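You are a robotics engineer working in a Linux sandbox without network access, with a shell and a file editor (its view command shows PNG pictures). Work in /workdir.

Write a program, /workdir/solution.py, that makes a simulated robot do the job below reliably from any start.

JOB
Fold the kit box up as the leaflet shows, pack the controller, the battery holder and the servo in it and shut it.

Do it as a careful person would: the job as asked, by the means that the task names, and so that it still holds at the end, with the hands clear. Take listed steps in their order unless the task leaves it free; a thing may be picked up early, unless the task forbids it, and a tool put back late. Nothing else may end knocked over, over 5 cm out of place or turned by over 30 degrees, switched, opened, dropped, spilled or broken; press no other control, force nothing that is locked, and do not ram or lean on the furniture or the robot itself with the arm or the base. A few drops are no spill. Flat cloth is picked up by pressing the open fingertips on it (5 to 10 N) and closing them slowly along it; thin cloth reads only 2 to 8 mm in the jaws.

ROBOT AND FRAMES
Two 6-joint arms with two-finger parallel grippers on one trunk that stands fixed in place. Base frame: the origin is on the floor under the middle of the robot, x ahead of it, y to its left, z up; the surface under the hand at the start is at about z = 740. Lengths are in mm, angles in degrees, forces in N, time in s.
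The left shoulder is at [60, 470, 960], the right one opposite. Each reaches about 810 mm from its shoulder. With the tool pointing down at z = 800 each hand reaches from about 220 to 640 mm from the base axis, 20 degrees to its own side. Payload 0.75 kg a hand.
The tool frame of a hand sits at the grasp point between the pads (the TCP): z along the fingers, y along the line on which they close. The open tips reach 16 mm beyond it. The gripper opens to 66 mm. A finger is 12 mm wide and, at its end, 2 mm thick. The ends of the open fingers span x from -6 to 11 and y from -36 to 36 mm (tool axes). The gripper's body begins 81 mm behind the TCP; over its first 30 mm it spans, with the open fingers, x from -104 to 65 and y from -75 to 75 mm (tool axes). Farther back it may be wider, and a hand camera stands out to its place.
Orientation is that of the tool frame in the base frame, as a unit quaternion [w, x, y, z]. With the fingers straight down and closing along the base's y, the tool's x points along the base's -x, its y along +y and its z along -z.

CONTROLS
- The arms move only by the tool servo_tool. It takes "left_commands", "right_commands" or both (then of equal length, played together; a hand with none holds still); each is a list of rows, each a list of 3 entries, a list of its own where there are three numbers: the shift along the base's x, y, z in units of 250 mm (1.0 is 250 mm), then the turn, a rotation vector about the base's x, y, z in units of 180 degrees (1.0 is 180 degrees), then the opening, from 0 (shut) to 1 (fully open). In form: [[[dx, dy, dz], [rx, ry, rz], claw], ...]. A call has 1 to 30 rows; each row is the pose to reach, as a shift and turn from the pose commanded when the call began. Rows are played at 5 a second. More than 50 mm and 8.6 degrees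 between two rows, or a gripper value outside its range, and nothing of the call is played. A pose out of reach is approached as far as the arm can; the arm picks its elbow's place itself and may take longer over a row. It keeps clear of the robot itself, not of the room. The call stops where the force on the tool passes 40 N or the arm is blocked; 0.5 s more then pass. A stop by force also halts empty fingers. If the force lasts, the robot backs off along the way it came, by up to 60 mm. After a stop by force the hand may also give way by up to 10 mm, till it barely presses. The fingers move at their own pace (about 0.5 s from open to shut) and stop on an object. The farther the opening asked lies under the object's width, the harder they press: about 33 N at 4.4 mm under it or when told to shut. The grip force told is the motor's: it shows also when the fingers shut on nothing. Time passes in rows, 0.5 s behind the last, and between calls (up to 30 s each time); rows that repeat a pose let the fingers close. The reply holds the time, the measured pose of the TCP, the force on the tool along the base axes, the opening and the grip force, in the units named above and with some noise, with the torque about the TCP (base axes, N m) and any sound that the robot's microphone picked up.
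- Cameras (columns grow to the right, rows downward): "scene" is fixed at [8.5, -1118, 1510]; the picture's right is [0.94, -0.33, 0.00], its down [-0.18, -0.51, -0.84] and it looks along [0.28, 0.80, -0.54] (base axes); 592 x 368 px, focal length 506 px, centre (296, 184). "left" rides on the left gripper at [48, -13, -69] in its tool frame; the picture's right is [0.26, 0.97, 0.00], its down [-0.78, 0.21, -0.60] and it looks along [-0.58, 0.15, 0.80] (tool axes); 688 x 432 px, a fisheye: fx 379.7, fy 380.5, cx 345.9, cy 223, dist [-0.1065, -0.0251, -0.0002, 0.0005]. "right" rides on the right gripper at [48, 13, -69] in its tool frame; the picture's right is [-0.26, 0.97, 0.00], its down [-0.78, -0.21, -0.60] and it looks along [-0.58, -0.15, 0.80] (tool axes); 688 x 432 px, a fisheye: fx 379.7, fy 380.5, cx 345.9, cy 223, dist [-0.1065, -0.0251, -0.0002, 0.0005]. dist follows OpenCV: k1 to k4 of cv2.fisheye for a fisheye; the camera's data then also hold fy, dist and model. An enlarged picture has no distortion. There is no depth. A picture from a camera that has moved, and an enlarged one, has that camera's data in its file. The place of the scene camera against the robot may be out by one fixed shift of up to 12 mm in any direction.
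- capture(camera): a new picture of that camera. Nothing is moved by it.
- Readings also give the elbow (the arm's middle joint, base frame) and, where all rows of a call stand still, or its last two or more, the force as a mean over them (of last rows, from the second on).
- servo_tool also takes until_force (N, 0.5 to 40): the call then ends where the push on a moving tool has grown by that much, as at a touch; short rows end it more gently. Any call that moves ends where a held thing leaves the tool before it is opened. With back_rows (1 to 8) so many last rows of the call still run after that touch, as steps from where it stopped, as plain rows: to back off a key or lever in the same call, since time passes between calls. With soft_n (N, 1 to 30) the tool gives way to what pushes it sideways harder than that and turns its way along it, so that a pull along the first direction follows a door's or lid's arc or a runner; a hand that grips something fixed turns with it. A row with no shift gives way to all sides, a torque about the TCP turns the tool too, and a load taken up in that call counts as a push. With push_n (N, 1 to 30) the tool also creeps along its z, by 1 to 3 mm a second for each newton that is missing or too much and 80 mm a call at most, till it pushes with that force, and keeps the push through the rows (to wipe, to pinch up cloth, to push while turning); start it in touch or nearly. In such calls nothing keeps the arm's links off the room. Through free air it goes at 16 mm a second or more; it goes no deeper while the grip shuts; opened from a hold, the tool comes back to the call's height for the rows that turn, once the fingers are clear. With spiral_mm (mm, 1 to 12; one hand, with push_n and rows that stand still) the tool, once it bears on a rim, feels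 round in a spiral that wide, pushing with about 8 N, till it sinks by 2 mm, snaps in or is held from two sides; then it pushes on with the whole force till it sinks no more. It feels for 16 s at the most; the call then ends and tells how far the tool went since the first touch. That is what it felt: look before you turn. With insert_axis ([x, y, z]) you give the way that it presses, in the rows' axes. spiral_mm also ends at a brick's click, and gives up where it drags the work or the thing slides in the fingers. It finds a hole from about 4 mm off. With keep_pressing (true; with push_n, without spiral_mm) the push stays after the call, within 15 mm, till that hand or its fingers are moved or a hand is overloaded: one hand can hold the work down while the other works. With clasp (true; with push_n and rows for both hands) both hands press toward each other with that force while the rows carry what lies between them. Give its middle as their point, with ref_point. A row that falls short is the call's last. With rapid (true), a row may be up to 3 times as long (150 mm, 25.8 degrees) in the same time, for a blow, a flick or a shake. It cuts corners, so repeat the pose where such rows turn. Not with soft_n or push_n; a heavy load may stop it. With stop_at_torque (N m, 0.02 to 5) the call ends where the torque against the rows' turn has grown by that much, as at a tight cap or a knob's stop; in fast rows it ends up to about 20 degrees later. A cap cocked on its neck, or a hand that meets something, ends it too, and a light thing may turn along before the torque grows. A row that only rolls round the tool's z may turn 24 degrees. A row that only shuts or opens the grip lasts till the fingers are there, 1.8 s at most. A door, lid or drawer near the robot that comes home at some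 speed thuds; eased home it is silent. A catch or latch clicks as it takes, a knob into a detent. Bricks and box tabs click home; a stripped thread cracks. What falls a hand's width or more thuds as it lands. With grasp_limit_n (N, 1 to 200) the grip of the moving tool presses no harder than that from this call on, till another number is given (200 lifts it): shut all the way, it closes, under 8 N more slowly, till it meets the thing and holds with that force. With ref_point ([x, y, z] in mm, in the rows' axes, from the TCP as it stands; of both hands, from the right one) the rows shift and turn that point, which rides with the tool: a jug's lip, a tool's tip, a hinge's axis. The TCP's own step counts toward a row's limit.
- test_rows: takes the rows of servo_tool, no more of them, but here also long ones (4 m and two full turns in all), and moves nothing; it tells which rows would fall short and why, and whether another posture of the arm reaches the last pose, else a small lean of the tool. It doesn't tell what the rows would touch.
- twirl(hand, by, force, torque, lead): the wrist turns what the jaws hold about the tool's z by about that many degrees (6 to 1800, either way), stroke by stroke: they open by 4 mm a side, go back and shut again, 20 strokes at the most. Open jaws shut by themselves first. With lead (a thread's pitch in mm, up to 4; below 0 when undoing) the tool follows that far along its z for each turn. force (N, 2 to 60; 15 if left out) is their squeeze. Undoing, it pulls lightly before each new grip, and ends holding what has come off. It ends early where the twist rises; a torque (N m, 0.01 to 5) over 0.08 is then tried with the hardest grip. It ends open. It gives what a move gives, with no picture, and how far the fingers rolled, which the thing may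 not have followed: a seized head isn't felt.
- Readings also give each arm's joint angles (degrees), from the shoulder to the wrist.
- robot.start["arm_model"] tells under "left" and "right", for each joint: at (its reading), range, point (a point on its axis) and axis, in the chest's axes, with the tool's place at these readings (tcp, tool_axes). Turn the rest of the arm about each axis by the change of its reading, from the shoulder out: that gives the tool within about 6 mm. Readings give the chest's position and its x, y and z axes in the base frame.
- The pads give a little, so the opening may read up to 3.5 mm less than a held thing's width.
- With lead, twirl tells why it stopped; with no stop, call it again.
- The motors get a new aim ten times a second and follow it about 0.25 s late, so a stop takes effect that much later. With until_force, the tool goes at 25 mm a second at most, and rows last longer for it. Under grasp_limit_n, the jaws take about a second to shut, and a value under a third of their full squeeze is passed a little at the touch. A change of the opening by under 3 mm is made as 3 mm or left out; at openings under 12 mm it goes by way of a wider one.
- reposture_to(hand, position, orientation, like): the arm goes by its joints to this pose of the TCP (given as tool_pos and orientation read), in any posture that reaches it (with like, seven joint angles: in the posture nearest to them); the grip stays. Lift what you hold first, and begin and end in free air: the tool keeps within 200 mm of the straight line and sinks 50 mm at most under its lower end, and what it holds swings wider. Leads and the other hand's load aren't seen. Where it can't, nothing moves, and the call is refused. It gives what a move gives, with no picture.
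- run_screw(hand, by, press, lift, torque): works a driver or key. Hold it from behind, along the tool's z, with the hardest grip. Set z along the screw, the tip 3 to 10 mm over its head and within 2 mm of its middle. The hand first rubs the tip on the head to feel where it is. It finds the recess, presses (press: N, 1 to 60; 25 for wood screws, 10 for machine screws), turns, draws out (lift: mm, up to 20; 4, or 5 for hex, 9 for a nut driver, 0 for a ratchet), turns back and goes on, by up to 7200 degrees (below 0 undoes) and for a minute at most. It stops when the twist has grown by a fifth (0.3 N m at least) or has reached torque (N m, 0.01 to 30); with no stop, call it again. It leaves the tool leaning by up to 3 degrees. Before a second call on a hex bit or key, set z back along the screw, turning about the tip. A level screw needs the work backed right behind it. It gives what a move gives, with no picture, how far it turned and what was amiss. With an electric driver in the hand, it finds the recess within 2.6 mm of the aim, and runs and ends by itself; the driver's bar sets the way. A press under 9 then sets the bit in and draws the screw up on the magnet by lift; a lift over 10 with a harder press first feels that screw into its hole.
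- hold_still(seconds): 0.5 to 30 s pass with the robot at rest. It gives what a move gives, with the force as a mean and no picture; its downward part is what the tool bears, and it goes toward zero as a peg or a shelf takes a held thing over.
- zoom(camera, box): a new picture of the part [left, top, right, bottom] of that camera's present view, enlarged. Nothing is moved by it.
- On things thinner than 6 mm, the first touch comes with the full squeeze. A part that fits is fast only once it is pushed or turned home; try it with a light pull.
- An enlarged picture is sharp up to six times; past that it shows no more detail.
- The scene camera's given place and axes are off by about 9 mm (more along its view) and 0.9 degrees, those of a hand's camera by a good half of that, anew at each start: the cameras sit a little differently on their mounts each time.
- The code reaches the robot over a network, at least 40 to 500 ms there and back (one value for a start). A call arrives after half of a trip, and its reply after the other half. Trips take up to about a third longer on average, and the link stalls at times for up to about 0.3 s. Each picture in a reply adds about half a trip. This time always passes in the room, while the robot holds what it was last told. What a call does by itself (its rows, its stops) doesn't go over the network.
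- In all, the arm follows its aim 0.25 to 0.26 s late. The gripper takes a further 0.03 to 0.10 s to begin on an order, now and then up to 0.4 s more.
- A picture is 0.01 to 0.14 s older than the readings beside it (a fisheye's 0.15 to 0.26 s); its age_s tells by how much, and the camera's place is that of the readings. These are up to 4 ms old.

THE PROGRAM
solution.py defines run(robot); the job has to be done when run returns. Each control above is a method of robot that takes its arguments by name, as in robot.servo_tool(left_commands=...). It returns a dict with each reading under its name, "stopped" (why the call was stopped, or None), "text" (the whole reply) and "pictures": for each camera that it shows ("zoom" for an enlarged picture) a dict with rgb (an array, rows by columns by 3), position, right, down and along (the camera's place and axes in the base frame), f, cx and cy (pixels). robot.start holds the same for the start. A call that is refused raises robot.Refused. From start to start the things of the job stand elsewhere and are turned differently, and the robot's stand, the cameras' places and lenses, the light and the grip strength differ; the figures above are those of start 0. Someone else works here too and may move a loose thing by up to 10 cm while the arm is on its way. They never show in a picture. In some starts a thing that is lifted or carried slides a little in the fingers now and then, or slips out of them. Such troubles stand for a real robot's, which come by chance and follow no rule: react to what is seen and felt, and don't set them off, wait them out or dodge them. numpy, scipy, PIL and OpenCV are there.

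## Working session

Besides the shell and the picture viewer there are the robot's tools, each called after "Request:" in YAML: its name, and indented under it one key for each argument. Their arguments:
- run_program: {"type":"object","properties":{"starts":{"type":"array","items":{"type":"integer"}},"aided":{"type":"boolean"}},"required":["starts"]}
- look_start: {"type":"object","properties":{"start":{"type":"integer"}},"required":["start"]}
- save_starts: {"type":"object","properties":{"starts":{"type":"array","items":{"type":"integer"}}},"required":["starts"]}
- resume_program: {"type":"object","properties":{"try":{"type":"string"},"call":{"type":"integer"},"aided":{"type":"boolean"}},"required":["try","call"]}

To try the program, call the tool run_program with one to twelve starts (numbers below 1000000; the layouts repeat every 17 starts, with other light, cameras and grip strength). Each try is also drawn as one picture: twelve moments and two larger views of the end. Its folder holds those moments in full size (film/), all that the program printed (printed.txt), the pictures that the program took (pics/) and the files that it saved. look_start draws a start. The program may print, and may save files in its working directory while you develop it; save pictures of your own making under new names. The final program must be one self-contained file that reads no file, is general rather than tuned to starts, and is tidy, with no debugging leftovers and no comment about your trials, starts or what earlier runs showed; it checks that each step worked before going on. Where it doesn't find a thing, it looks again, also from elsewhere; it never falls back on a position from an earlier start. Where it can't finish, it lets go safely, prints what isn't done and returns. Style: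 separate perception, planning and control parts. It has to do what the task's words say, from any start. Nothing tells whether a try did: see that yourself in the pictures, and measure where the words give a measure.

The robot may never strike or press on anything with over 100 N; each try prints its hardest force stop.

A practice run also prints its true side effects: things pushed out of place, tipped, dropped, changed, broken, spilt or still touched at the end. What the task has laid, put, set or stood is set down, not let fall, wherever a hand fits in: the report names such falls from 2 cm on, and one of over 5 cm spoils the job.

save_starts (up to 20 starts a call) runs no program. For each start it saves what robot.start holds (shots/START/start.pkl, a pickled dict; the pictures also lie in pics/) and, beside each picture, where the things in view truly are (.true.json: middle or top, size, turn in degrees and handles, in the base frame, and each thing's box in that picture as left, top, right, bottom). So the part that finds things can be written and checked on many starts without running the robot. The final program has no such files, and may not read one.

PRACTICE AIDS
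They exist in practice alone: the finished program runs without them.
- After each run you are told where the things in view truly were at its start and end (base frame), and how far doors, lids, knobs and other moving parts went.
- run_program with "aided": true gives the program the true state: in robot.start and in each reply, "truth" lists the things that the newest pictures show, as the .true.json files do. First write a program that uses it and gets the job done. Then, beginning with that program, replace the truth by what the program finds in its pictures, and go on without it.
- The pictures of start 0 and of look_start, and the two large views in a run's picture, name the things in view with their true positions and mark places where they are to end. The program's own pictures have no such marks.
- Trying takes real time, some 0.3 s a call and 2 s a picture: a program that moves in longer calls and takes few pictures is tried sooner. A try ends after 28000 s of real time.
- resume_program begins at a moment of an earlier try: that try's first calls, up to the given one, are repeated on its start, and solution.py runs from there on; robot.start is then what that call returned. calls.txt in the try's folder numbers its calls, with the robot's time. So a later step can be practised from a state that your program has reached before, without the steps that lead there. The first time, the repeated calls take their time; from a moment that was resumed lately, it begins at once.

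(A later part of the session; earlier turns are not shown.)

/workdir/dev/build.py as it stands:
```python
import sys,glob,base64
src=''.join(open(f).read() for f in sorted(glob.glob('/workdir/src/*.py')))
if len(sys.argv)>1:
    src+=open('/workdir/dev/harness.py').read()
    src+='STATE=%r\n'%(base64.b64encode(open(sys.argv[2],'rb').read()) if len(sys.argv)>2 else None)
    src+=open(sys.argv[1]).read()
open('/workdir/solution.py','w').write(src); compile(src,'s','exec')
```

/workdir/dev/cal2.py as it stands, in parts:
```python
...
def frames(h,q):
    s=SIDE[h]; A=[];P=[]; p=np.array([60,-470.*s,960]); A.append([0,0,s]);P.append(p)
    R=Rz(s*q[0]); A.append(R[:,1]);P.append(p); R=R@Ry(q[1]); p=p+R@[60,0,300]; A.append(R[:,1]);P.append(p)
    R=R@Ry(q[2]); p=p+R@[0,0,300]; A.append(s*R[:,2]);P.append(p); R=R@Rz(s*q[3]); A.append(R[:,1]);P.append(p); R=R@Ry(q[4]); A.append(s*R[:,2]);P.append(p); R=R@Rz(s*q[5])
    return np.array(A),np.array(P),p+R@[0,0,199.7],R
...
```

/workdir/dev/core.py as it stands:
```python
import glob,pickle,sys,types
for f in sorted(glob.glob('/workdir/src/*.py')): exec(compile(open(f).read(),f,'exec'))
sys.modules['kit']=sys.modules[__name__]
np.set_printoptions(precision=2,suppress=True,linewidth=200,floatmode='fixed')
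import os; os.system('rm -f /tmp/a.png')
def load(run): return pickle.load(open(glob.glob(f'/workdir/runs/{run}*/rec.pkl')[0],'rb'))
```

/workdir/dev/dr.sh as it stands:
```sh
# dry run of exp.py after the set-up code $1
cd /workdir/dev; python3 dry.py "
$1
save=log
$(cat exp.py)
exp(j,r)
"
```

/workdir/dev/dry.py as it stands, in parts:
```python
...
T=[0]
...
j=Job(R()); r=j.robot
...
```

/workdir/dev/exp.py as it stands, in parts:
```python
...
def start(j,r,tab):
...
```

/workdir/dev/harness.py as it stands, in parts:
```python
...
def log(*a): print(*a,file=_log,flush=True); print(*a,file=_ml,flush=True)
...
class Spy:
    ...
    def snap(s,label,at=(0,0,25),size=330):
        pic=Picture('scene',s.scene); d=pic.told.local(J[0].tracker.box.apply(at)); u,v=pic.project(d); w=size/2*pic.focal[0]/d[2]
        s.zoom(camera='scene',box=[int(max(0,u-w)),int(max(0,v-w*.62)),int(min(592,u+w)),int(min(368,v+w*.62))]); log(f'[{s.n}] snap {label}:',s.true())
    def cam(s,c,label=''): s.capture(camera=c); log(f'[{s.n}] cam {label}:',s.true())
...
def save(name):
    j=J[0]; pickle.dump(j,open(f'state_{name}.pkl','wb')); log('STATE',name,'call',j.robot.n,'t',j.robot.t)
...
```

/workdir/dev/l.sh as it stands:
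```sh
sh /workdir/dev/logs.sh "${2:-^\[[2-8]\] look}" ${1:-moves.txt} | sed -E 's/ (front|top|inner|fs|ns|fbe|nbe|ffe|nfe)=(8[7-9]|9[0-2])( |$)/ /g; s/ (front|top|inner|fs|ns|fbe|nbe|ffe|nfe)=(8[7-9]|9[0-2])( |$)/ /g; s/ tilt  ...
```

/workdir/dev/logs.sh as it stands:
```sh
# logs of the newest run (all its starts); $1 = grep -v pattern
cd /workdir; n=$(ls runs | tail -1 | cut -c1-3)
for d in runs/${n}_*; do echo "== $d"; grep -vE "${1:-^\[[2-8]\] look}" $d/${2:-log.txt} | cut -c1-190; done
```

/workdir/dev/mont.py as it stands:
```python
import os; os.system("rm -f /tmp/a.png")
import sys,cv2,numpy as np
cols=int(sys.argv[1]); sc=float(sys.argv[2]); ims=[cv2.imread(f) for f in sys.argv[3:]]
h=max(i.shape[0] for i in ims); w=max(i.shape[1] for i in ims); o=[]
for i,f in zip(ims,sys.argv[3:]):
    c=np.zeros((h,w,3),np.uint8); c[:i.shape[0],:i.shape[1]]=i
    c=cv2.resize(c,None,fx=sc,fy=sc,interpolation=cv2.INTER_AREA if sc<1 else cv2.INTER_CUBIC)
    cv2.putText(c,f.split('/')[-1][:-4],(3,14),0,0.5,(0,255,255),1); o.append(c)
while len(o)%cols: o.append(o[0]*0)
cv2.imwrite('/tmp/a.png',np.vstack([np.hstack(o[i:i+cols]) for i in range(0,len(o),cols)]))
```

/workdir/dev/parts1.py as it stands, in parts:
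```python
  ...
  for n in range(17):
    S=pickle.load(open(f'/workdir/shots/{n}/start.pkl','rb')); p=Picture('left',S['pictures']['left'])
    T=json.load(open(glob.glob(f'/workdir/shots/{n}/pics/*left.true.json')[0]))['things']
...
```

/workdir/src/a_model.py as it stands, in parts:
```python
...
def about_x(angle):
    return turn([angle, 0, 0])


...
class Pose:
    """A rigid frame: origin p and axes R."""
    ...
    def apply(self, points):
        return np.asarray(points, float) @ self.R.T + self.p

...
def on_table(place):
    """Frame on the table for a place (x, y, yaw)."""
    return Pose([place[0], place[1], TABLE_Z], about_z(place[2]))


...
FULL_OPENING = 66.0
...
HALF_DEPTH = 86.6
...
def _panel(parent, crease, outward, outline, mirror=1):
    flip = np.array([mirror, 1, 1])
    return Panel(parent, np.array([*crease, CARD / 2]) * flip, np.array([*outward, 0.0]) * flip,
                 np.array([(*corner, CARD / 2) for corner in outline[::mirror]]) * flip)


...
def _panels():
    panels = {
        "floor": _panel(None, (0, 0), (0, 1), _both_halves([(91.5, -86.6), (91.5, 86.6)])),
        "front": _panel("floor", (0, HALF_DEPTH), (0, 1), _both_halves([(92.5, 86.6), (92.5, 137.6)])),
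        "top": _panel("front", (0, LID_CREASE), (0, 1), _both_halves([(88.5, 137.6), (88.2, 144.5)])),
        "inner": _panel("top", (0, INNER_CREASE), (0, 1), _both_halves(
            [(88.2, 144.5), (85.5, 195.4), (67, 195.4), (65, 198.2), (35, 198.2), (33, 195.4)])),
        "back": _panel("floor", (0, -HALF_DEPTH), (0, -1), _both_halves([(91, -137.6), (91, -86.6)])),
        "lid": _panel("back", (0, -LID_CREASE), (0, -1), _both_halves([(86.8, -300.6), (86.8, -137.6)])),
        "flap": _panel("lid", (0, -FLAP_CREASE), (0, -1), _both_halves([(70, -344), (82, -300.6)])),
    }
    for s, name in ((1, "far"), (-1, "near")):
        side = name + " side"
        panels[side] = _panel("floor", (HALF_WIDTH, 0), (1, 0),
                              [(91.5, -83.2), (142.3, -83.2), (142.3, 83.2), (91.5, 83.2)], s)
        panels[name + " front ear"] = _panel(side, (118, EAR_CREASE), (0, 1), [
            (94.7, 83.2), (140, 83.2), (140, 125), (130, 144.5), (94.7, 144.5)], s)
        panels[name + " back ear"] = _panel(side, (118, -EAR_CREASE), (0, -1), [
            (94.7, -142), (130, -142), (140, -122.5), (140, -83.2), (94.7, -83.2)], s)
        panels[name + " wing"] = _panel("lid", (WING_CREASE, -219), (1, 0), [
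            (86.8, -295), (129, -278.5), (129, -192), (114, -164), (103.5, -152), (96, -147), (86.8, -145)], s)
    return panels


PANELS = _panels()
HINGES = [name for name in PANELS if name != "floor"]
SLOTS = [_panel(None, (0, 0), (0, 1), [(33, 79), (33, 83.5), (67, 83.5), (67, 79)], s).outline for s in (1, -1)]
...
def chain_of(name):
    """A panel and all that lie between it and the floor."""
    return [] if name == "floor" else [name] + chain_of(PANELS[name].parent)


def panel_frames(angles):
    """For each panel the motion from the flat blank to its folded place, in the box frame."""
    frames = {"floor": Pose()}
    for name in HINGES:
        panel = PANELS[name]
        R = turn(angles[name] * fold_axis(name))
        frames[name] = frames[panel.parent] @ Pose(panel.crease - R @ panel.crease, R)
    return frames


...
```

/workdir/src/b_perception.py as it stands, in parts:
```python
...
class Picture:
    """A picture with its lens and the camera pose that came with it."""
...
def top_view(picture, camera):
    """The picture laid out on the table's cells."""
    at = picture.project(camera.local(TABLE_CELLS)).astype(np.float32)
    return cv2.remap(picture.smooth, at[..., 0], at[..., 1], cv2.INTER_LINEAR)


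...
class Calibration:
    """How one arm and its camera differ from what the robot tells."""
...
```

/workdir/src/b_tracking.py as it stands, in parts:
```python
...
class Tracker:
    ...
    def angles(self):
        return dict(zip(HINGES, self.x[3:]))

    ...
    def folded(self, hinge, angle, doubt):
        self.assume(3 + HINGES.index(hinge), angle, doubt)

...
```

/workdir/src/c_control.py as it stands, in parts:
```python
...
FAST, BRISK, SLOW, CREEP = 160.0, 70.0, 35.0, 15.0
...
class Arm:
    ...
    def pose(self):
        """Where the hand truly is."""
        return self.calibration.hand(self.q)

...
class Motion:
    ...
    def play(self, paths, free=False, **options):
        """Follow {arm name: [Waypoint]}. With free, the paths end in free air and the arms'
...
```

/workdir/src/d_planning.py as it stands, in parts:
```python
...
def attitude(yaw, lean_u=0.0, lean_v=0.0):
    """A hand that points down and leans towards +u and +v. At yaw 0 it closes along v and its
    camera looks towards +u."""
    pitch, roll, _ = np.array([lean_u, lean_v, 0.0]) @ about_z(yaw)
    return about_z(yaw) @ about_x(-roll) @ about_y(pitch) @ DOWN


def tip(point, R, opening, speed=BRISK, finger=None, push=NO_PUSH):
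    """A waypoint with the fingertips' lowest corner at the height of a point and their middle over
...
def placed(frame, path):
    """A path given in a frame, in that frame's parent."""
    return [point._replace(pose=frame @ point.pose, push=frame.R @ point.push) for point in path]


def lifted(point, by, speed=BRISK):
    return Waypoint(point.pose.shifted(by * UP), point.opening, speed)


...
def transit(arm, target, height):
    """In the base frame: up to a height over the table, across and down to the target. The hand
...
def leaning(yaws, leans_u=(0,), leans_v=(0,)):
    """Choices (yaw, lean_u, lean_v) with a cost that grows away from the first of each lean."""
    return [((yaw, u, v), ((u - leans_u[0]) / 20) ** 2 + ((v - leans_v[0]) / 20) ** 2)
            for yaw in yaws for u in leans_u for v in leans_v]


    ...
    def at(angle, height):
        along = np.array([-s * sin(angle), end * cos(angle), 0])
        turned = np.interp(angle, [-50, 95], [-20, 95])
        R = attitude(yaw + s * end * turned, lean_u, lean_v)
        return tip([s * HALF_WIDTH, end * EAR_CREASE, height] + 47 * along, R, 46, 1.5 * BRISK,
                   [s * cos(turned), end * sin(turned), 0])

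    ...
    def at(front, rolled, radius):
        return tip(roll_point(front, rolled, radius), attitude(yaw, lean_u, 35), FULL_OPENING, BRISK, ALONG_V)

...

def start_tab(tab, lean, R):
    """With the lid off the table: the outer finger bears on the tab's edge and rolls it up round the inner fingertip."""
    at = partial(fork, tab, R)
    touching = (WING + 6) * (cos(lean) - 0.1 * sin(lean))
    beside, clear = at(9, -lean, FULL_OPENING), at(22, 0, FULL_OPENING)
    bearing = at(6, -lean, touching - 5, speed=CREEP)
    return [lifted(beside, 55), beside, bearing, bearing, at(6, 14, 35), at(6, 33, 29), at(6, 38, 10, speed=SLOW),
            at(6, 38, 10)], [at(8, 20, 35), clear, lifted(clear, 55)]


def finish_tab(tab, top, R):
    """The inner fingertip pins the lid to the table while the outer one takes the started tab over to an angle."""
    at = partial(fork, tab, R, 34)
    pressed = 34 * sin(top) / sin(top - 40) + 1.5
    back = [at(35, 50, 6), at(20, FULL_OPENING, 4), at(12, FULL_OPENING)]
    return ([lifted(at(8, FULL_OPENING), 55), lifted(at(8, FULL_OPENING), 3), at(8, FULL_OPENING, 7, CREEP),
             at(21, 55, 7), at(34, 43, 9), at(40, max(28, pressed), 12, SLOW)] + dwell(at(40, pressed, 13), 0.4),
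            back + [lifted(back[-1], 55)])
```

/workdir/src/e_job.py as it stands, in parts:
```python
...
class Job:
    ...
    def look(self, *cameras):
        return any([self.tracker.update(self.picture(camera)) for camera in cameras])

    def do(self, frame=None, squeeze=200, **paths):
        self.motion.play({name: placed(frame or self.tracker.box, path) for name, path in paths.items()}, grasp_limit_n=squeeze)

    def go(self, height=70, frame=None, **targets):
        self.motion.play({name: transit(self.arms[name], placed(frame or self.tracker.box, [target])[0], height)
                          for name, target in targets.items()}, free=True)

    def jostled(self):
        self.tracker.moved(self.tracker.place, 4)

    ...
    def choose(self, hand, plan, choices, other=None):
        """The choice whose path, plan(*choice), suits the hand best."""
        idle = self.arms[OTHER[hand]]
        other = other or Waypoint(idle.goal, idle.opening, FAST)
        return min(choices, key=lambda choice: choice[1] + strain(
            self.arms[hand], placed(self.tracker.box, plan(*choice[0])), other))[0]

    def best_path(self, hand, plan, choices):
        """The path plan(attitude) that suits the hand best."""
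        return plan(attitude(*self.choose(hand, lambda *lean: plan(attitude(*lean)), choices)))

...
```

```bash
cd /workdir/dev && cat > room1.py <<'E'
from core import *
ims=[]
for k in map(int,sys.argv[1:]):
    S=pickle.load(open(f'/workdir/shots/{k}/start.pkl','rb')); p=Picture('scene',S['pictures']['scene'])
    v=np.ascontiguousarray(top_view(p,p.told).clip(0,255).astype(np.uint8)[...,::-1])
    B=on_table((400,-55,0))
    for n,pa in PANELS.items():
        o=B.apply(pa.outline); cv2.polylines(v,[np.int32(np.c_[(o[:,1]+760)/4,(o[:,0]-60)/4])],True,(255,255,0),1)
    v=np.ascontiguousarray(v[::-1,::-1][:,20:340]); cv2.putText(v,str(k),(3,14),0,.5,(0,255,255),1); ims.append(v)
while len(ims)%4: ims.append(ims[0]*0)
cv2.imwrite('/tmp/a.png',np.vstack([np.hstack(ims[i:i+4]) for i in range(0,len(ims),4)]))
E
python3 room1.py $(seq 0 16)
```

```text
(no output)
```

View /tmp/a.png

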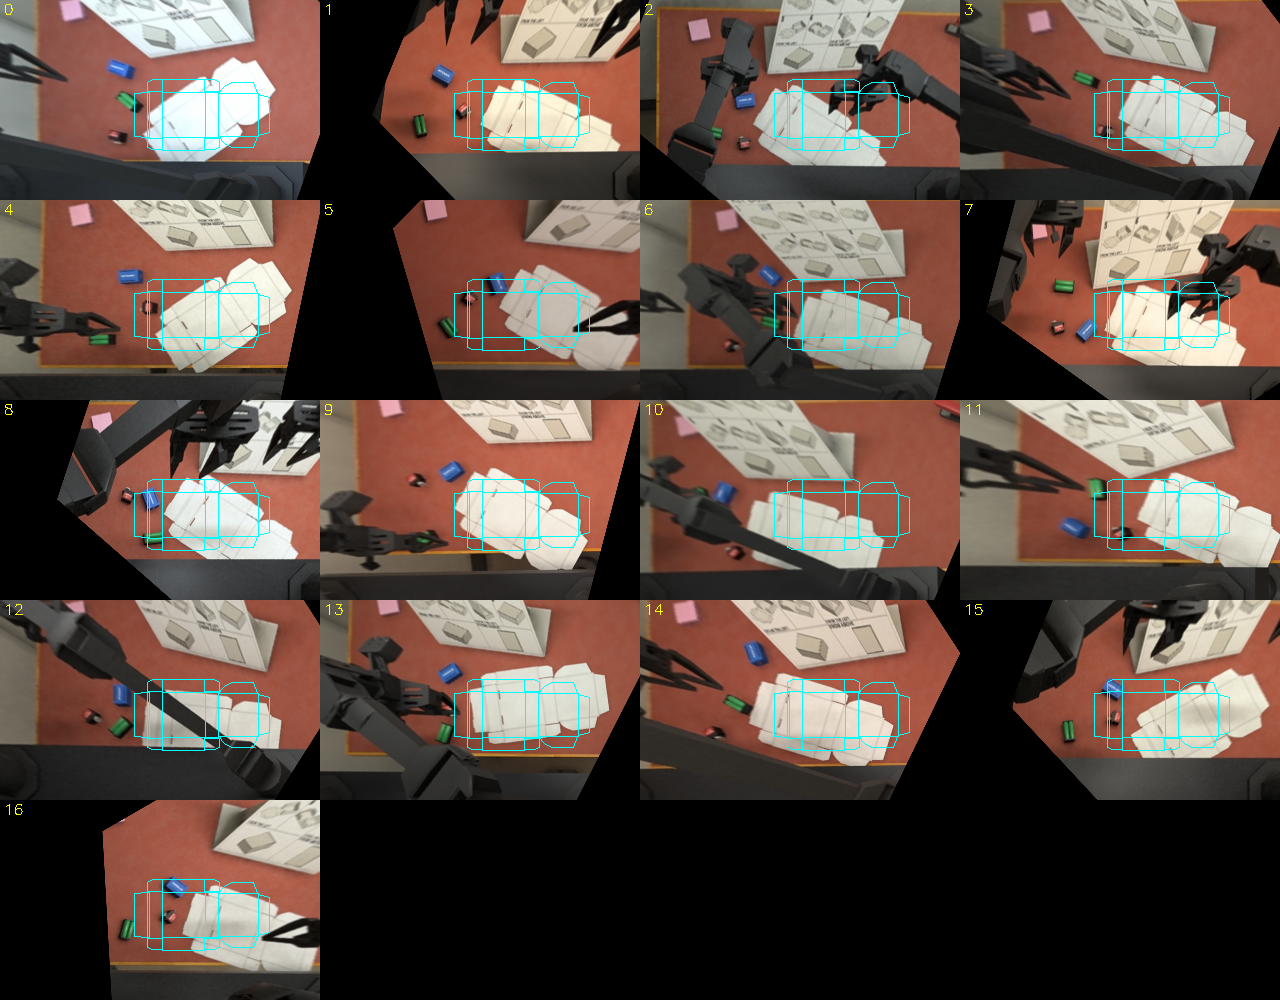

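```bash
cd /workdir && python3 - <<'E'
p='src/a_model.py'; s=open(p).read()
s=s.replace('"floor": _panel(None, (0, 0), (0, 1),','"floor": _panel(None, (0, HALF_DEPTH), (0, -1),')
s=s.replace('HINGES = [name for name in PANELS if name != "floor"]','HINGES = list(PANELS)')
s=s.replace('''lie between it and the floor."""
    return [] if name == "floor" else [name] + chain_of(PANELS[name].parent)''','''lie between it and the table."""
    return [name] + chain_of(PANELS[name].parent) if name else []''')
s=s.replace('frames = {"floor": Pose()}','frames = {}').replace('frames[name] = frames[panel.parent] @','frames[name] = frames.get(panel.parent, Pose()) @')
open(p,'w').write(s)
p='src/d_planning.py'; s=open(p).read()
s=s.replace('''at(6, 14, 35), at(6, 33, 29), at(6, 38, 10, speed=SLOW),
            at(6, 38, 10)], [at(8, 20, 35), clear''','''at(6, 14, 35), at(6, 33, 30), at(6, 47, 25),
            at(6, 47, 25)], [at(8, 20, 38), clear''')
s+='''

def tilted(grip, angle):
    """The hand that holds the front wall, with the tray tilted about its front edge."""
    pivot = PANELS["floor"].crease
    return grip._replace(pose=Pose(pivot + about_x(-angle) @ (grip.pose.p - pivot), about_x(-1.35 * angle) @ grip.pose.R))
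'''
open(p,'w').write(s)
p='dev/harness.py'; s=open(p).read()
s=s.replace("    J[0]=j\n","""    J[0]=j; T=j.tracker
    if len(T.x)<3+len(HINGES)+2*len(Calibration.SPREAD):
        T.x=np.insert(T.x,3,0); T.P=np.insert(np.insert(T.P,3,0,0),3,0,1); T.P[3,3]=.01; T.parts={n:slice(v.start+1,v.stop+1) for n,v in T.parts.items()}
""")
open(p,'w').write(s)
E
cat > dev/exp.py <<'E'
def lidf(j): return panel_frames({**j.tracker.angles,'back':-4,'lid':-3})['lid']
def tab_choices(tab):
    return leaning((0,),(0,10,20)) if tab=='flap' else leaning((-90,90),(0,),(-10,0,10,20,-20,-30))
def start(j,r,tab):
    lean=16
    c=j.choose('right',lambda *l:placed(lidf(j),start_tab(tab,lean,attitude(*l))[0]),tab_choices(tab)); log(c)
    a,b=start_tab(tab,lean,attitude(*c))
    j.go(130,right=placed(lidf(j),a)[0]); j.look('right')
    L=lidf(j); a,b=placed(L,a),placed(L,b)
    j.do(right=a); r.snap('rolled',(0,-140,40),500)
    j.tracker.folded('back',0,5); j.tracker.folded('lid',-2,2)
    j.do(right=b); j.tracker.folded(tab,40,20); j.jostled(); j.look('right')
def finish(j,r,tab,top,sec):
    c=j.choose('right',lambda *l:finish_tab(tab,top,attitude(*l))[0],tab_choices(tab)); log(c)
    a,b=finish_tab(tab,top,attitude(*c))
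    j.go(90,right=lifted(a[0],20)); j.look('right')
    j.do(right=a); r.hold_still(seconds=sec); r.snap('over',(0,-240,40)); j.do(right=b)
    j.tracker.folded(tab,80,25); j.tracker.folded('back',2,3); j.tracker.folded('lid',-1,2); j.jostled(); j.look('right')
def exp(j,r):
    for h in ('far back ear','near back ear','top','inner'): j.tracker.folded(h,90,1)
    j.tracker.folded('back',8,2); j.tracker.folded('lid',-2,1.5)
    path=j.best_path('left',hold_front,leaning((0,),(-10,0,-20,-30)))
    j.go(left=path[0],right=tip((0,-300,170),attitude(0),66)); j.do(left=path[:2]+[path[1]]*2+path[2:]+[tilted(path[-1],13)]); j.tracker.folded('floor',13,3)
    for t in ('flap','far wing','near wing'): start(j,r,t); save(t.split()[0]); assert j.tracker.angles[t]>25
    j.do(left=[path[-1]]); j.tracker.folded('floor',0,.3); save('started')
    for t in ('near wing','far wing'): finish(j,r,t,150,6)
    save('wings')
E
sh dev/dr.sh "at((400,-57,-4),**TRAY,back=8,lid=-2)"; python3 dev/build.py dev/exp.py runs/042_start14/state_tray.pkl
```

```text
      chose [  0 -30   0]
3s exp:26 | l 500 | r 545
7s exp:26 | l 500 q5=19 BOX near side 18
      chose [0 0 0]
9s start:11 | r 362
15s start:13 | r 442
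19s start:15 | r 435
      chose [90  0  0]
22s start:11 | r 546
28s start:13 | r 541
32s start:15 | r 484
      chose [90  0  0]
36s start:11 | r 487
42s start:13 | r 440
46s start:15 | r 431
48s exp:28 | l 499 BOX near side 9
      chose [ 90   0 -10]
49s finish:19 | r 322
54s finish:20 | r 423 TABLE 29
57s finish:20 | r 409
      chose [90  0 10]
60s finish:19 | r 444
65s finish:20 | r 442 TABLE 28
68s finish:20 | r 428
```

Request:
resume_program:
  try: "042_start14"
  call: 93
  aided: true

```text
start 14: the program ran to its end; ended at 258 s after 14 calls; force stops 0; side effects: kit box front is still touched; kit box inner is still touched; picture: runs/053_start14/film.png
truly, at the start (base frame, mm): kit box middle [388.0, -5.0, 741.0], turned 162.0 degrees; controller middle [630.0, 164.0, 750.0], turned 20.0 degrees; kit box inside top [388.0, -7.0, 743.0], turned 162.0 degrees; battery holder middle [434.0, 233.0, 750.0], turned -120.0 degrees; servo middle [321.0, 323.0, 750.0], turned 115.0 degrees; kit box back wall middle [354.0, -112.0, 741.0], turned to -0.0 degrees (shut 90.0, open 0.0); kit box right side middle [277.0, 31.0, 741.0], turned to 0.0 degrees (shut 90.0, open 0.0); kit box right back ear middle [243.0, -76.0, 741.0], turned to 0.0 degrees (shut 90.0, open 0.0); kit box front wall middle [422.0, 102.0, 741.0], turned to -0.0 degrees (shut 90.0, open 0.0); kit box left side middle [500.0, -41.0, 741.0], turned to 0.0 degrees (shut 90.0, open 0.0); kit box left back ear middle [466.0, -147.0, 741.0], turned to 0.0 degrees (shut 90.0, open 0.0); kit box right front ear middle [311.0, 138.0, 741.0], turned to -0.0 degrees (shut 90.0, open 0.0); kit box wall top middle [431.0, 130.0, 741.0], turned to -0.0 degrees (shut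 90.0, open 0.0); kit box lid middle [321.0, -214.0, 741.0], turned to 0.0 degrees (shut 90.0, open 0.0); kit box inner wall middle [440.0, 157.0, 741.0], turned to -0.0 degrees (shut 90.0, open 0.0); kit box left front ear middle [534.0, 67.0, 741.0], turned to -0.0 degrees (shut 90.0, open 0.0)
truly, at the end (base frame, mm): kit box middle [400.0, -61.0, 769.0], turned 174.0 degrees; controller middle [630.0, 164.0, 750.0], turned 20.0 degrees; kit box inside top [400.0, -62.0, 771.0], turned 174.0 degrees; battery holder middle [434.0, 233.0, 750.0], turned -120.0 degrees; servo middle [321.0, 323.0, 750.0], turned 115.0 degrees; kit box wall top middle [410.0, 33.0, 793.0], turned to 91.0 degrees (shut 90.0, open 0.0); kit box inner wall middle [408.0, 23.0, 770.0], turned to 89.5 degrees (shut 90.0, open 0.0); kit box front wall middle [409.0, 29.0, 768.0], turned to 89.5 degrees (shut 90.0, open 0.0); kit box right front ear middle [347.0, 32.0, 769.0], turned to 89.6 degrees (shut 90.0, open 0.0); kit box left lid wing middle [485.0, -288.0, 815.0], turned to 0.6 degrees (shut 90.0, open 0.0); kit box right side middle [310.0, -45.0, 794.0], turned to 90.2 degrees (shut 90.0, open 0.0); kit box lid middle [379.0, -274.0, 814.0], turned to -2.8 degrees (shut 90.0, open 0.0); kit box left side middle [492.0, -63.0, 794.0], turned to 89.8 degrees (shut 90.0, open 0.0); kit box lid flap middle [369.0, -370.0, 838.0], turned to 32.3 degrees (shut 90.0, open 0.0); kit box left back ear middle [456.0, -139.0, 818.0], turned to 90.4 degrees (shut 90.0, open 0.0); kit box back wall middle [389.0, -169.0, 799.0], turned to -6.8 degrees (shut 90.0, open 0.0)
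truly, parts that move: kit box back wall turns from 90 (shut) to 0 (open) degrees: -0 at the start, -7.5 to 8 on the way, -6.8 at the end; kit box right side turns from 90 (shut) to 0 (open) degrees: 0 at the start, 0 to 90.2 on the way, 90.2 at the end; kit box right back ear turns from 90 (shut) to 0 (open) degrees: 0 at the start, 0 to 89.7 on the way, 89.6 at the end; kit box front wall turns from 90 (shut) to 0 (open) degrees: -0 at the start, -0 to 89.5 on the way, 89.5 at the end; kit box left side turns from 90 (shut) to 0 (open) degrees: 0 at the start, 0 to 89.9 on the way, 89.8 at the end; kit box left back ear turns from 90 (shut) to 0 (open) degrees: 0 at the start, 0 to 90.5 on the way, 90.4 at the end; kit box right front ear turns from 90 (shut) to 0 (open) degrees: -0 at the start, -0 to 89.6 on the way, 89.6 at the end; kit box wall top turns from 90 (shut) to 0 (open) degrees: -0 at the start, -0 to 91.4 on the way, 91 at the end
```

```bash
cd /workdir && sh dev/l.sh
```

```text
== runs/053_start14
  94 t227 l~ [ 0 84 63] e [-0.2  1.  -6.4] F [ 5 -9  1] w36.0 0N
  94 t227 r~ [  -1 -299  167] e [-0.8  0.7 -3.4] F [ 8  5 -5] w65.8 0N
  95 t231 l  [ 2 89 33] e [ 1.9 -0.2  4.9] F [  8 -12  -6] w8.5 32N
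(0, 0, 0)
  96 t232 r~ [   1 -312  113] e [ 0.5  0.6 -1.3] F [3 1 7] w65.8 0N
[97] look r FAIL 45 0.52 [400.3 -56.9  -4.1] T403,-61,-4 floor=13
  98 t240 r  [   0 -296   78] e [ 0.3 -0.1 -0. ] F [-10 -13   4] w24.6 0N
[99] snap rolled: box [405, -57, 766] -5 tilt 16 lid=-4 flap=39 nfe=90
  100 t244 r  [   0 -300  121] e [ 0.4 -0.1 -1.1] F [ -1  -2 -10] w66.0 0N
[101] look r ok 58 0.98 [398.8 -58.8  -4.2] T402,-60,-5 floor=15 back=-6 flap=30/32
STATE flap call 101 t 243.8
(90, 0, -10)
  102 t247 r~ [ 107 -223  118] e [-2.7 -1.1 -1.3] F [-11  -5   3] w66.0 0N
[103] look r ok 217 0.86 [399.1 -58.9  -4.2] T402,-60,-5 back=-7/-8 flap=31/32
  104 t254 r  [  90 -225   91] e [0.6 0.8 1.2] F [5 1 6] w25.4 0N
[105] snap rolled: box [400, -61, 768] -6 tilt 17 back=-6 lid=-3 flap=32 nfe=90
  106 t258 r  [  98 -218  132] e [-0.1  0.6 -1.1] F [ -1  -2 -10] w66.0 0N
[107] look r ok 159 0.80 [397.7 -59.4  -4.9] T400,-61,-6 back=-6/-7 flap=31/32 fw=4?/1
STATE far call 107 t 257.9
AssertionError()
```

```bash
cd /workdir && python3 dev/mont.py 2 0.8 runs/053_start14/c097* runs/053_start14/c099* runs/053_start14/c103* runs/053_start14/c105*
```

```text
(no output)
```

View /tmp/a.png

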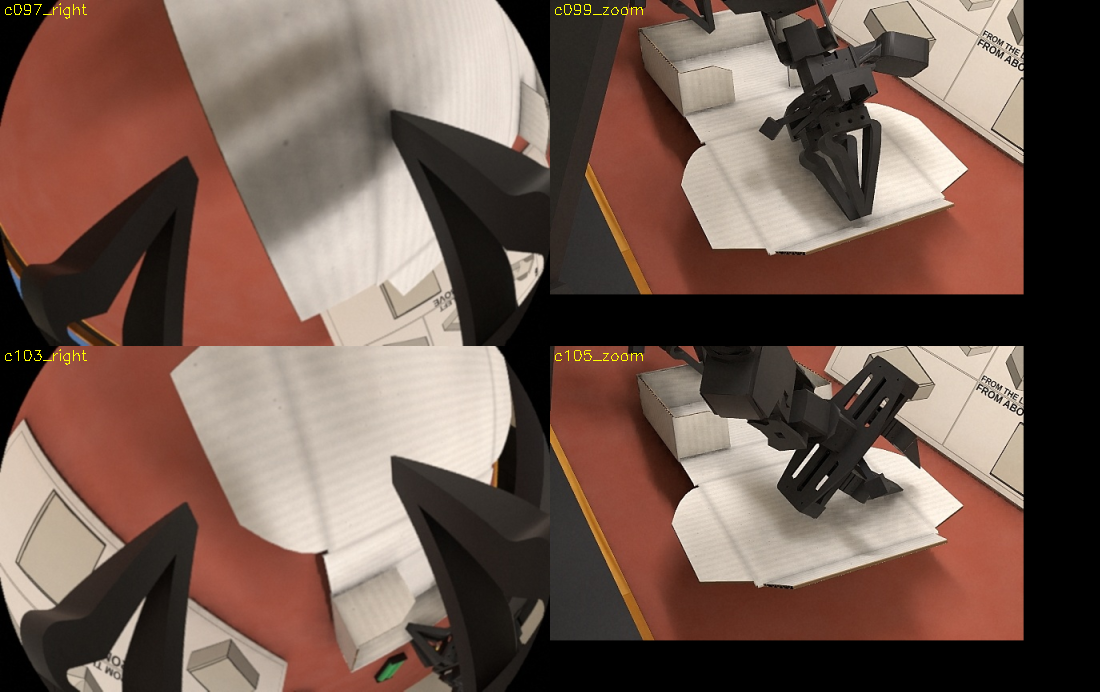

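```bash
cd /workdir && python3 - <<'E'
p='src/d_planning.py'; s=open(p).read()
i=s.index('def start_tab'); k=s.index('def finish_tab')
s=s[:i]+'''def catch_tab(tab, R):
    """With the lid off the table: the outer finger bears on the tab's edge and rolls it up round the inner fingertip."""
    at = partial(fork, tab, R)
    beside, bearing = at(9, -18, FULL_OPENING), at(7, -18, 39, speed=CREEP)
    return [lifted(beside, 90), beside, bearing, bearing, bearing, at(7, 28, 35)]


def raise_tab(tab, R):
    """With the lid back on the table: the fingers close on the tab that they have caught, and let go."""
    at = partial(fork, tab, R)
    return [at(7, 28, 35, 6), at(7, 40, 6, 7, SLOW), at(7, 40, 6, 7), lifted(at(9, 20, 38), 3), lifted(at(26, 8, FULL_OPENING), 5)]


'''+s[k:]
s=s.replace('about_x(-1.35 * angle)','about_x(-angle)')
s=s.replace("[lifted(at(8, FULL_OPENING), 55), lifted(at(8, FULL_OPENING), 3),","[lifted(at(8, FULL_OPENING), 3),")
open(p,'w').write(s)
E
cat > dev/exp.py <<'E'
def lidf(j):
    A=j.tracker.angles; A['back']-=4
    return panel_frames(A)['lid']
def tab_choices(tab):
    return leaning((0,),(0,10,20)) if tab=='flap' else leaning((-90,90),(0,),(-10,0,10,20,-20,-30))
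def tab_(j,r,tab,grip,top,sec):
    j.tracker.folded('floor',17,2)
    c=j.choose('right',lambda *l:placed(lidf(j),catch_tab(tab,attitude(*l)))[1:3]+raise_tab(tab,attitude(*l))[1:3],tab_choices(tab)); log(c); R=attitude(*c)
    B=j.tracker.box
    j.motion.play({'left':placed(B,[tilted(grip,17)]),'right':transit(j.arms['right'],placed(B@lidf(j),catch_tab(tab,R))[0],130)},free=True); j.look('right')
    j.do(right=placed(lidf(j),catch_tab(tab,R))); r.cam('right')
    a,b=finish_tab(tab,top,R)
    j.do(left=[grip],right=raise_tab(tab,R)); r.cam('right'); j.tracker.folded('floor',0,.3)
    j.do(right=a); r.hold_still(seconds=sec); r.snap('over',(0,-240,40)); j.do(right=b)
    j.tracker.folded(tab,80,25); j.tracker.folded('back',1,2); j.tracker.folded('lid',-1,2); j.jostled(); j.look('right')
def exp(j,r):
    for h in ('far back ear','near back ear','top','inner'): j.tracker.folded(h,90,1)
    j.tracker.folded('back',8,2); j.tracker.folded('lid',-2,1.5)
    path=j.best_path('left',hold_front,leaning((0,),(-10,0,-20)))
    j.go(left=path[0]); j.do(left=path[:2]+[path[1]]*2+path[2:])
    for t in ('far wing','near wing','flap'): tab_(j,r,t,path[-1],135 if t=='flap' else 150,6); save(t.split()[0]); assert j.tracker.angles[t]>45
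E
sh dev/dr.sh "at((400,-57,-4),**TRAY,back=8,lid=-2)"; python3 dev/build.py dev/exp.py runs/042_start14/state_tray.pkl
```

```text
      chose [  0 -20   0]
3s exp:23 | l 521 HANDS 3
6s exp:23 | l 521 HANDS 3
      chose [-90   0 -30]
9s tab_:13 | l 504 q5=25 | r 563 HANDS 6
15s tab_:14 | r 541 q5=23
21s tab_:16 | l 518 BOX near side 19 | r 389 q5=13 TABLE 12 BOX far wing 2
24s tab_:17 | r 381 q5=23 TABLE 16 BOX lid 2
27s tab_:17 | r 369 q5=23 BOX lid 7
      chose [ 90   0 -10]
31s tab_:13 | l 504 q5=25 | r 380
37s tab_:14 | r 391
42s tab_:16 | l 518 BOX near side 19 | r 403 TABLE 24 BOX near wing 1
46s tab_:17 | r 423 TABLE 29
49s tab_:17 | r 409
      chose [0 0 0]
52s tab_:13 | l 504 q5=25 | r 382
58s tab_:14 | r 426
63s tab_:16 | l 518 BOX near side 19 | r 422 TABLE 27 BOX flap 2
67s tab_:17 | r 434
70s tab_:17 | r 425
```

Request:
resume_program:
  try: "042_start14"
  call: 93
  aided: true

```text
start 14: the program ran to its end; ended at 257 s after 13 calls; force stops 0; side effects: kit box front is still touched; kit box inner is still touched; picture: runs/054_start14/film.png
truly, at the start (base frame, mm): kit box middle [388.0, -5.0, 741.0], turned 162.0 degrees; controller middle [630.0, 164.0, 750.0], turned 20.0 degrees; kit box inside top [388.0, -7.0, 743.0], turned 162.0 degrees; battery holder middle [434.0, 233.0, 750.0], turned -120.0 degrees; servo middle [321.0, 323.0, 750.0], turned 115.0 degrees; kit box back wall middle [354.0, -112.0, 741.0], turned to -0.0 degrees (shut 90.0, open 0.0); kit box right side middle [277.0, 31.0, 741.0], turned to 0.0 degrees (shut 90.0, open 0.0); kit box right back ear middle [243.0, -76.0, 741.0], turned to 0.0 degrees (shut 90.0, open 0.0); kit box front wall middle [422.0, 102.0, 741.0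], turned to -0.0 degrees (shut 90.0, open 0.0); kit box left side middle [500.0, -41.0, 741.0], turned to 0.0 degrees (shut 90.0, open 0.0); kit box left back ear middle [466.0, -147.0, 741.0], turned to 0.0 degrees (shut 90.0, open 0.0); kit box right front ear middle [311.0, 138.0, 741.0], turned to -0.0 degrees (shut 90.0, open 0.0); kit box wall top middle [431.0, 130.0, 741.0], turned to -0.0 degrees (shut 90.0, open 0.0); kit box lid middle [321.0, -214.0, 741.0], turned to 0.0 degrees (shut 90.0, open 0.0); kit box inner wall middle [440.0, 157.0, 741.0], turned to -0.0 degrees (shut 90.0, open 0.0); kit box left front ear middle [534.0, 67.0, 741.0], turned to -0.0 degrees (shut 90.0, open 0.0)
truly, at the end (base frame, mm): kit box middle [402.0, -63.0, 741.0], turned 175.0 degrees; controller middle [630.0, 164.0, 750.0], turned 20.0 degrees; kit box inside top [402.0, -64.0, 743.0], turned 175.0 degrees; battery holder middle [434.0, 233.0, 750.0], turned -120.0 degrees; kit box wall top middle [409.0, 20.0, 792.0], turned to 91.8 degrees (shut 90.0, open 0.0); kit box front wall middle [409.0, 24.0, 767.0], turned to 89.7 degrees (shut 90.0, open 0.0); kit box inner wall middle [409.0, 17.0, 767.0], turned to 88.7 degrees (shut 90.0, open 0.0); kit box right front ear middle [347.0, 25.0, 767.0], turned to 89.6 degrees (shut 90.0, open 0.0); kit box left lid wing middle [491.0, -293.0, 743.0], turned to 0.6 degrees (shut 90.0, open 0.0); kit box lid middle [385.0, -281.0, 743.0], turned to -1.1 degrees (shut 90.0, open 0.0); kit box right side middle [311.0, -55.0, 767.0], turned to 90.2 degrees (shut 90.0, open 0.0); kit box left side middle [494.0, -70.0, 767.0], turned to 89.8 degrees (shut 90.0, open 0.0); kit box lid flap middle [377.0, -383.0, 743.0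], turned to 0.9 degrees (shut 90.0, open 0.0); kit box left back ear middle [459.0, -150.0, 767.0], turned to 90.4 degrees (shut 90.0, open 0.0); kit box back wall middle [393.0, -174.0, 742.0], turned to 1.3 degrees (shut 90.0, open 0.0); kit box right back ear middle [333.0, -141.0, 767.0], turned to 89.6 degrees (shut 90.0, open 0.0)
truly, parts that move: kit box back wall turns from 90 (shut) to 0 (open) degrees: -0 at the start, -0 to 8 on the way, 1.3 at the end; kit box right side turns from 90 (shut) to 0 (open) degrees: 0 at the start, 0 to 90.2 on the way, 90.2 at the end; kit box right back ear turns from 90 (shut) to 0 (open) degrees: 0 at the start, 0 to 89.7 on the way, 89.6 at the end; kit box front wall turns from 90 (shut) to 0 (open) degrees: -0 at the start, -0 to 89.7 on the way, 89.7 at the end; kit box left side turns from 90 (shut) to 0 (open) degrees: 0 at the start, 0 to 89.9 on the way, 89.8 at the end; kit box left back ear turns from 90 (shut) to 0 (open) degrees: 0 at the start, 0 to 90.5 on the way, 90.4 at the end; kit box right front ear turns from 90 (shut) to 0 (open) degrees: -0 at the start, -0 to 89.6 on the way, 89.6 at the end; kit box wall top turns from 90 (shut) to 0 (open) degrees: -0 at the start, -0 to 91.8 on the way, 91.8 at the end
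```

```bash
cd /workdir && sh dev/l.sh
```

```text
== runs/054_start14
  94 t226 l~ [-2 82 63] e [-1.9 -1.  -5.3] F [ 5 -7  2] w36.0 0N
  95 t229 l  [ 2 82 31] e [ 1.8 -0.7  4.7] F [ 4 -8  6] w8.5 32N
(-90, 0, -30)
  96 t232 l~ [ 2 91 32] e [2.5 0.2 5.2] F [ 10 -13  -6] w8.5 32N
  96 t232 r~ [ 109 -193  180] e [-0.3  0.5 -2.1] F [-22  -9  -5] w65.8 0N
[97] look r ok 108 0.78 [400.4 -57.5  -4. ] T403,-60,-5 
  98 t238 r  [  96 -218  108] e [ 0.8  0.9 -1.8] F [16  6 -5] w35.6 0N
[99] cam : box [400, -59, 766] -6 tilt 16 back=5 lid=-4 nfe=90 
  100 t244 l  [ 2 83 32] e [1.6 0.2 5. ] F [-8 13  5] w8.5 32N
  100 t244 r  [  94 -237   14] e [ 0.3  0.1 -0.9] F [-14  -3   5] w65.6 0N
[101] cam : box [402, -62] -5 back=2 lid=-3 nfe=90 
  102 t247 r  [  62 -239   10] e [ 1.7 -1.6 -2.1] F [12  2 21] w18.0 0N
[104] snap over: box [402, -62] -5 fs=90 
  105 t257 r  [  85 -237   64] e [ 0.1 -0.  -3.1] F [ -4  -1 -10] w66.0 0N
[106] look r ok 101 0.99 [399.4 -58.7  -3.8] T402,-63,-5 fw=3/1
STATE far call 106 t 256.8
AssertionError()
```

```bash
cd /workdir && ls runs/054_start14/film; python3 dev/mont.py 2 0.8 runs/054_start14/c097* runs/054_start14/c099* 
```

```text
00_224s.png
01_224s.png
02_238s.png
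03_238s.png
04_238s.png
05_238s.png
06_254s.png
07_254s.png
08_254s.png
09_254s.png
10_257s.png
11_257s.png
```

View /tmp/a.png

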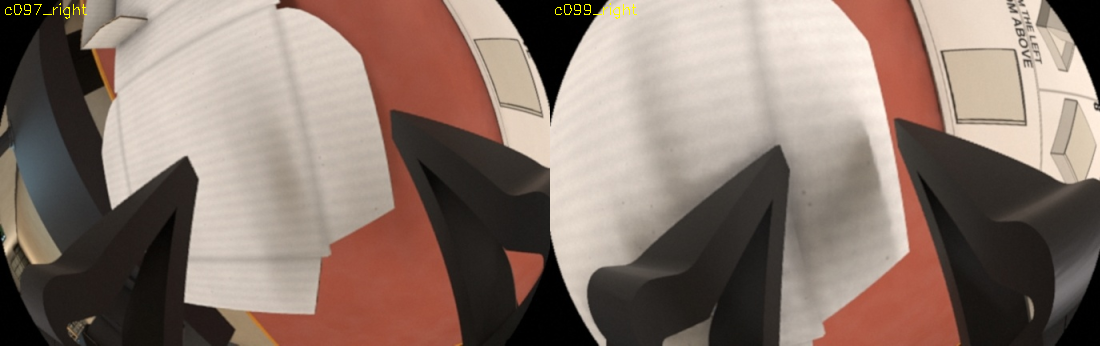

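```bash
cd /workdir && cp dev/exp.py dev/exp_tab.py && python3 - <<'E'
p='dev/exp.py'; s=open(p).read()
s=s.replace("    j.do(right=placed(lidf(j),catch_tab(tab,R))); r.cam('right')\n","""    at=partial(fork,tab,R); P=catch_tab(tab,R)
    for p in (P[:2],P[2:5],[at(7,-10,39)],[at(7,-2,39)],[at(7,8,39)],[at(7,18,39)]): j.do(right=placed(lidf(j),p)); r.cam('right')
    1/0
""")
open(p,'w').write(s)
E
python3 dev/build.py dev/exp.py runs/042_start14/state_tray.pkl
```

```text
(no output)
```

Request:
resume_program:
  try: "042_start14"
  call: 93
  aided: true

```text
start 14: the program ran to its end; ended at 243 s after 16 calls; force stops 0; side effects: kit box front is still touched; kit box inner is still touched; kit box lid is still touched; picture: runs/055_start14/film.png
truly, at the start (base frame, mm): kit box middle [388.0, -5.0, 741.0], turned 162.0 degrees; controller middle [630.0, 164.0, 750.0], turned 20.0 degrees; kit box inside top [388.0, -7.0, 743.0], turned 162.0 degrees; battery holder middle [434.0, 233.0, 750.0], turned -120.0 degrees; servo middle [321.0, 323.0, 750.0], turned 115.0 degrees; kit box back wall middle [354.0, -112.0, 741.0], turned to -0.0 degrees (shut 90.0, open 0.0); kit box right side middle [277.0, 31.0, 741.0], turned to 0.0 degrees (shut 90.0, open 0.0); kit box right back ear middle [243.0, -76.0, 741.0], turned to 0.0 degrees (shut 90.0, open 0.0); kit box front wall middle [422.0, 102.0, 741.0], turned to -0.0 degrees (shut 90.0, open 0.0); kit box left side middle [500.0, -41.0, 741.0], turned to 0.0 degrees (shut 90.0, open 0.0); kit box left back ear middle [466.0, -147.0, 741.0], turned to 0.0 degrees (shut 90.0, open 0.0); kit box right front ear middle [311.0, 138.0, 741.0], turned to -0.0 degrees (shut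 90.0, open 0.0); kit box wall top middle [431.0, 130.0, 741.0], turned to -0.0 degrees (shut 90.0, open 0.0); kit box lid middle [321.0, -214.0, 741.0], turned to 0.0 degrees (shut 90.0, open 0.0); kit box inner wall middle [440.0, 157.0, 741.0], turned to -0.0 degrees (shut 90.0, open 0.0); kit box left front ear middle [534.0, 67.0, 741.0], turned to -0.0 degrees (shut 90.0, open 0.0)
truly, at the end (base frame, mm): kit box middle [400.0, -59.0, 766.0], turned 174.0 degrees; controller middle [630.0, 164.0, 750.0], turned 20.0 degrees; kit box inside top [400.0, -60.0, 768.0], turned 174.0 degrees; battery holder middle [434.0, 233.0, 750.0], turned -120.0 degrees; kit box wall top middle [409.0, 35.0, 792.0], turned to 91.3 degrees (shut 90.0, open 0.0); kit box front wall middle [409.0, 31.0, 766.0], turned to 89.5 degrees (shut 90.0, open 0.0); kit box inner wall middle [408.0, 25.0, 768.0], turned to 89.2 degrees (shut 90.0, open 0.0); kit box left lid wing middle [486.0, -280.0, 834.0], turned to 1.1 degrees (shut 90.0, open 0.0); kit box right front ear middle [347.0, 34.0, 767.0], turned to 89.6 degrees (shut 90.0, open 0.0); kit box lid middle [380.0, -267.0, 832.0], turned to -3.7 degrees (shut 90.0, open 0.0); kit box right side middle [310.0, -43.0, 790.0], turned to 90.2 degrees (shut 90.0, open 0.0); kit box left side middle [492.0, -60.0, 791.0], turned to 89.9 degrees (shut 90.0, open 0.0); kit box lid flap middle [371.0, -364.0, 862.0], turned to -0.0 degrees (shut 90.0, open 0.0); kit box left back ear middle [456.0, -137.0, 813.0], turned to 90.4 degrees (shut 90.0, open 0.0); kit box back wall middle [390.0, -165.0, 799.0], turned to 4.8 degrees (shut 90.0, open 0.0); kit box right back ear middle [331.0, -125.0, 813.0], turned to 89.6 degrees (shut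 90.0, open 0.0)
truly, parts that move: kit box back wall turns from 90 (shut) to 0 (open) degrees: -0 at the start, -0 to 8 on the way, 4.8 at the end; kit box right side turns from 90 (shut) to 0 (open) degrees: 0 at the start, 0 to 90.2 on the way, 90.2 at the end; kit box right back ear turns from 90 (shut) to 0 (open) degrees: 0 at the start, 0 to 89.7 on the way, 89.6 at the end; kit box front wall turns from 90 (shut) to 0 (open) degrees: -0 at the start, -0 to 89.5 on the way, 89.5 at the end; kit box left side turns from 90 (shut) to 0 (open) degrees: 0 at the start, 0 to 89.9 on the way, 89.9 at the end; kit box left back ear turns from 90 (shut) to 0 (open) degrees: 0 at the start, 0 to 90.5 on the way, 90.4 at the end; kit box right front ear turns from 90 (shut) to 0 (open) degrees: -0 at the start, -0 to 89.6 on the way, 89.6 at the end; kit box wall top turns from 90 (shut) to 0 (open) degrees: -0 at the start, -0 to 91.4 on the way, 91.3 at the end
```

```bash
cd /workdir && sh dev/l.sh | tail -14;  python3 dev/mont.py 3 0.65 $(ls runs/055_start14/c*right.jpg | tail -6)
```

```text
[97] look r ok 109 0.80 [400.5 -57.4  -3.9] T403,-60,-4 
  98 t235 r  [ 110 -223   91] e [0.6 1.6 0.9] F [4 2 6] w65.8 1N
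[99] cam : box [403, -59, 766] -4 tilt 16 back=4 lid=-3 nfe=90 
  100 t237 r  [ 100 -224   93] e [ 1.8 -0.9 -1.1] F [22  4 -3] w39.2 2N
[101] cam : box [400, -59, 766] -6 tilt 16 back=5 lid=-4 fw=3 
  102 t238 r  [ 101 -223   95] e [ 1.6 -0.9 -2.1] F [21  5 -3] w39.6 3N
[103] cam : box [400, -59, 765] -6 tilt 16 back=5 lid=-4 fw=8 
  104 t239 r  [ 101 -222   98] e [ 1.5 -0.3 -1.4] F [19  4 -3] w39.7 3N
[105] cam : box [400, -59, 765] -6 tilt 16 back=5 lid=-4 fw=11 
  106 t241 r  [  99 -220  102] e [ 0.1  0.5 -1.3] F [18  6 -4] w38.8 0N
[107] cam : box [400, -59, 766] -6 tilt 16 back=5 lid=-4 nfe=90 
  108 t243 r  [  98 -218  105] e [-0.2  1.  -1.5] F [15  6 -3] w38.8 0N
[109] cam : box [400, -59, 766] -6 tilt 16 back=5 lid=-4 nfe=90 
tab_:1406 ZeroDivisionError('division by zero')
```

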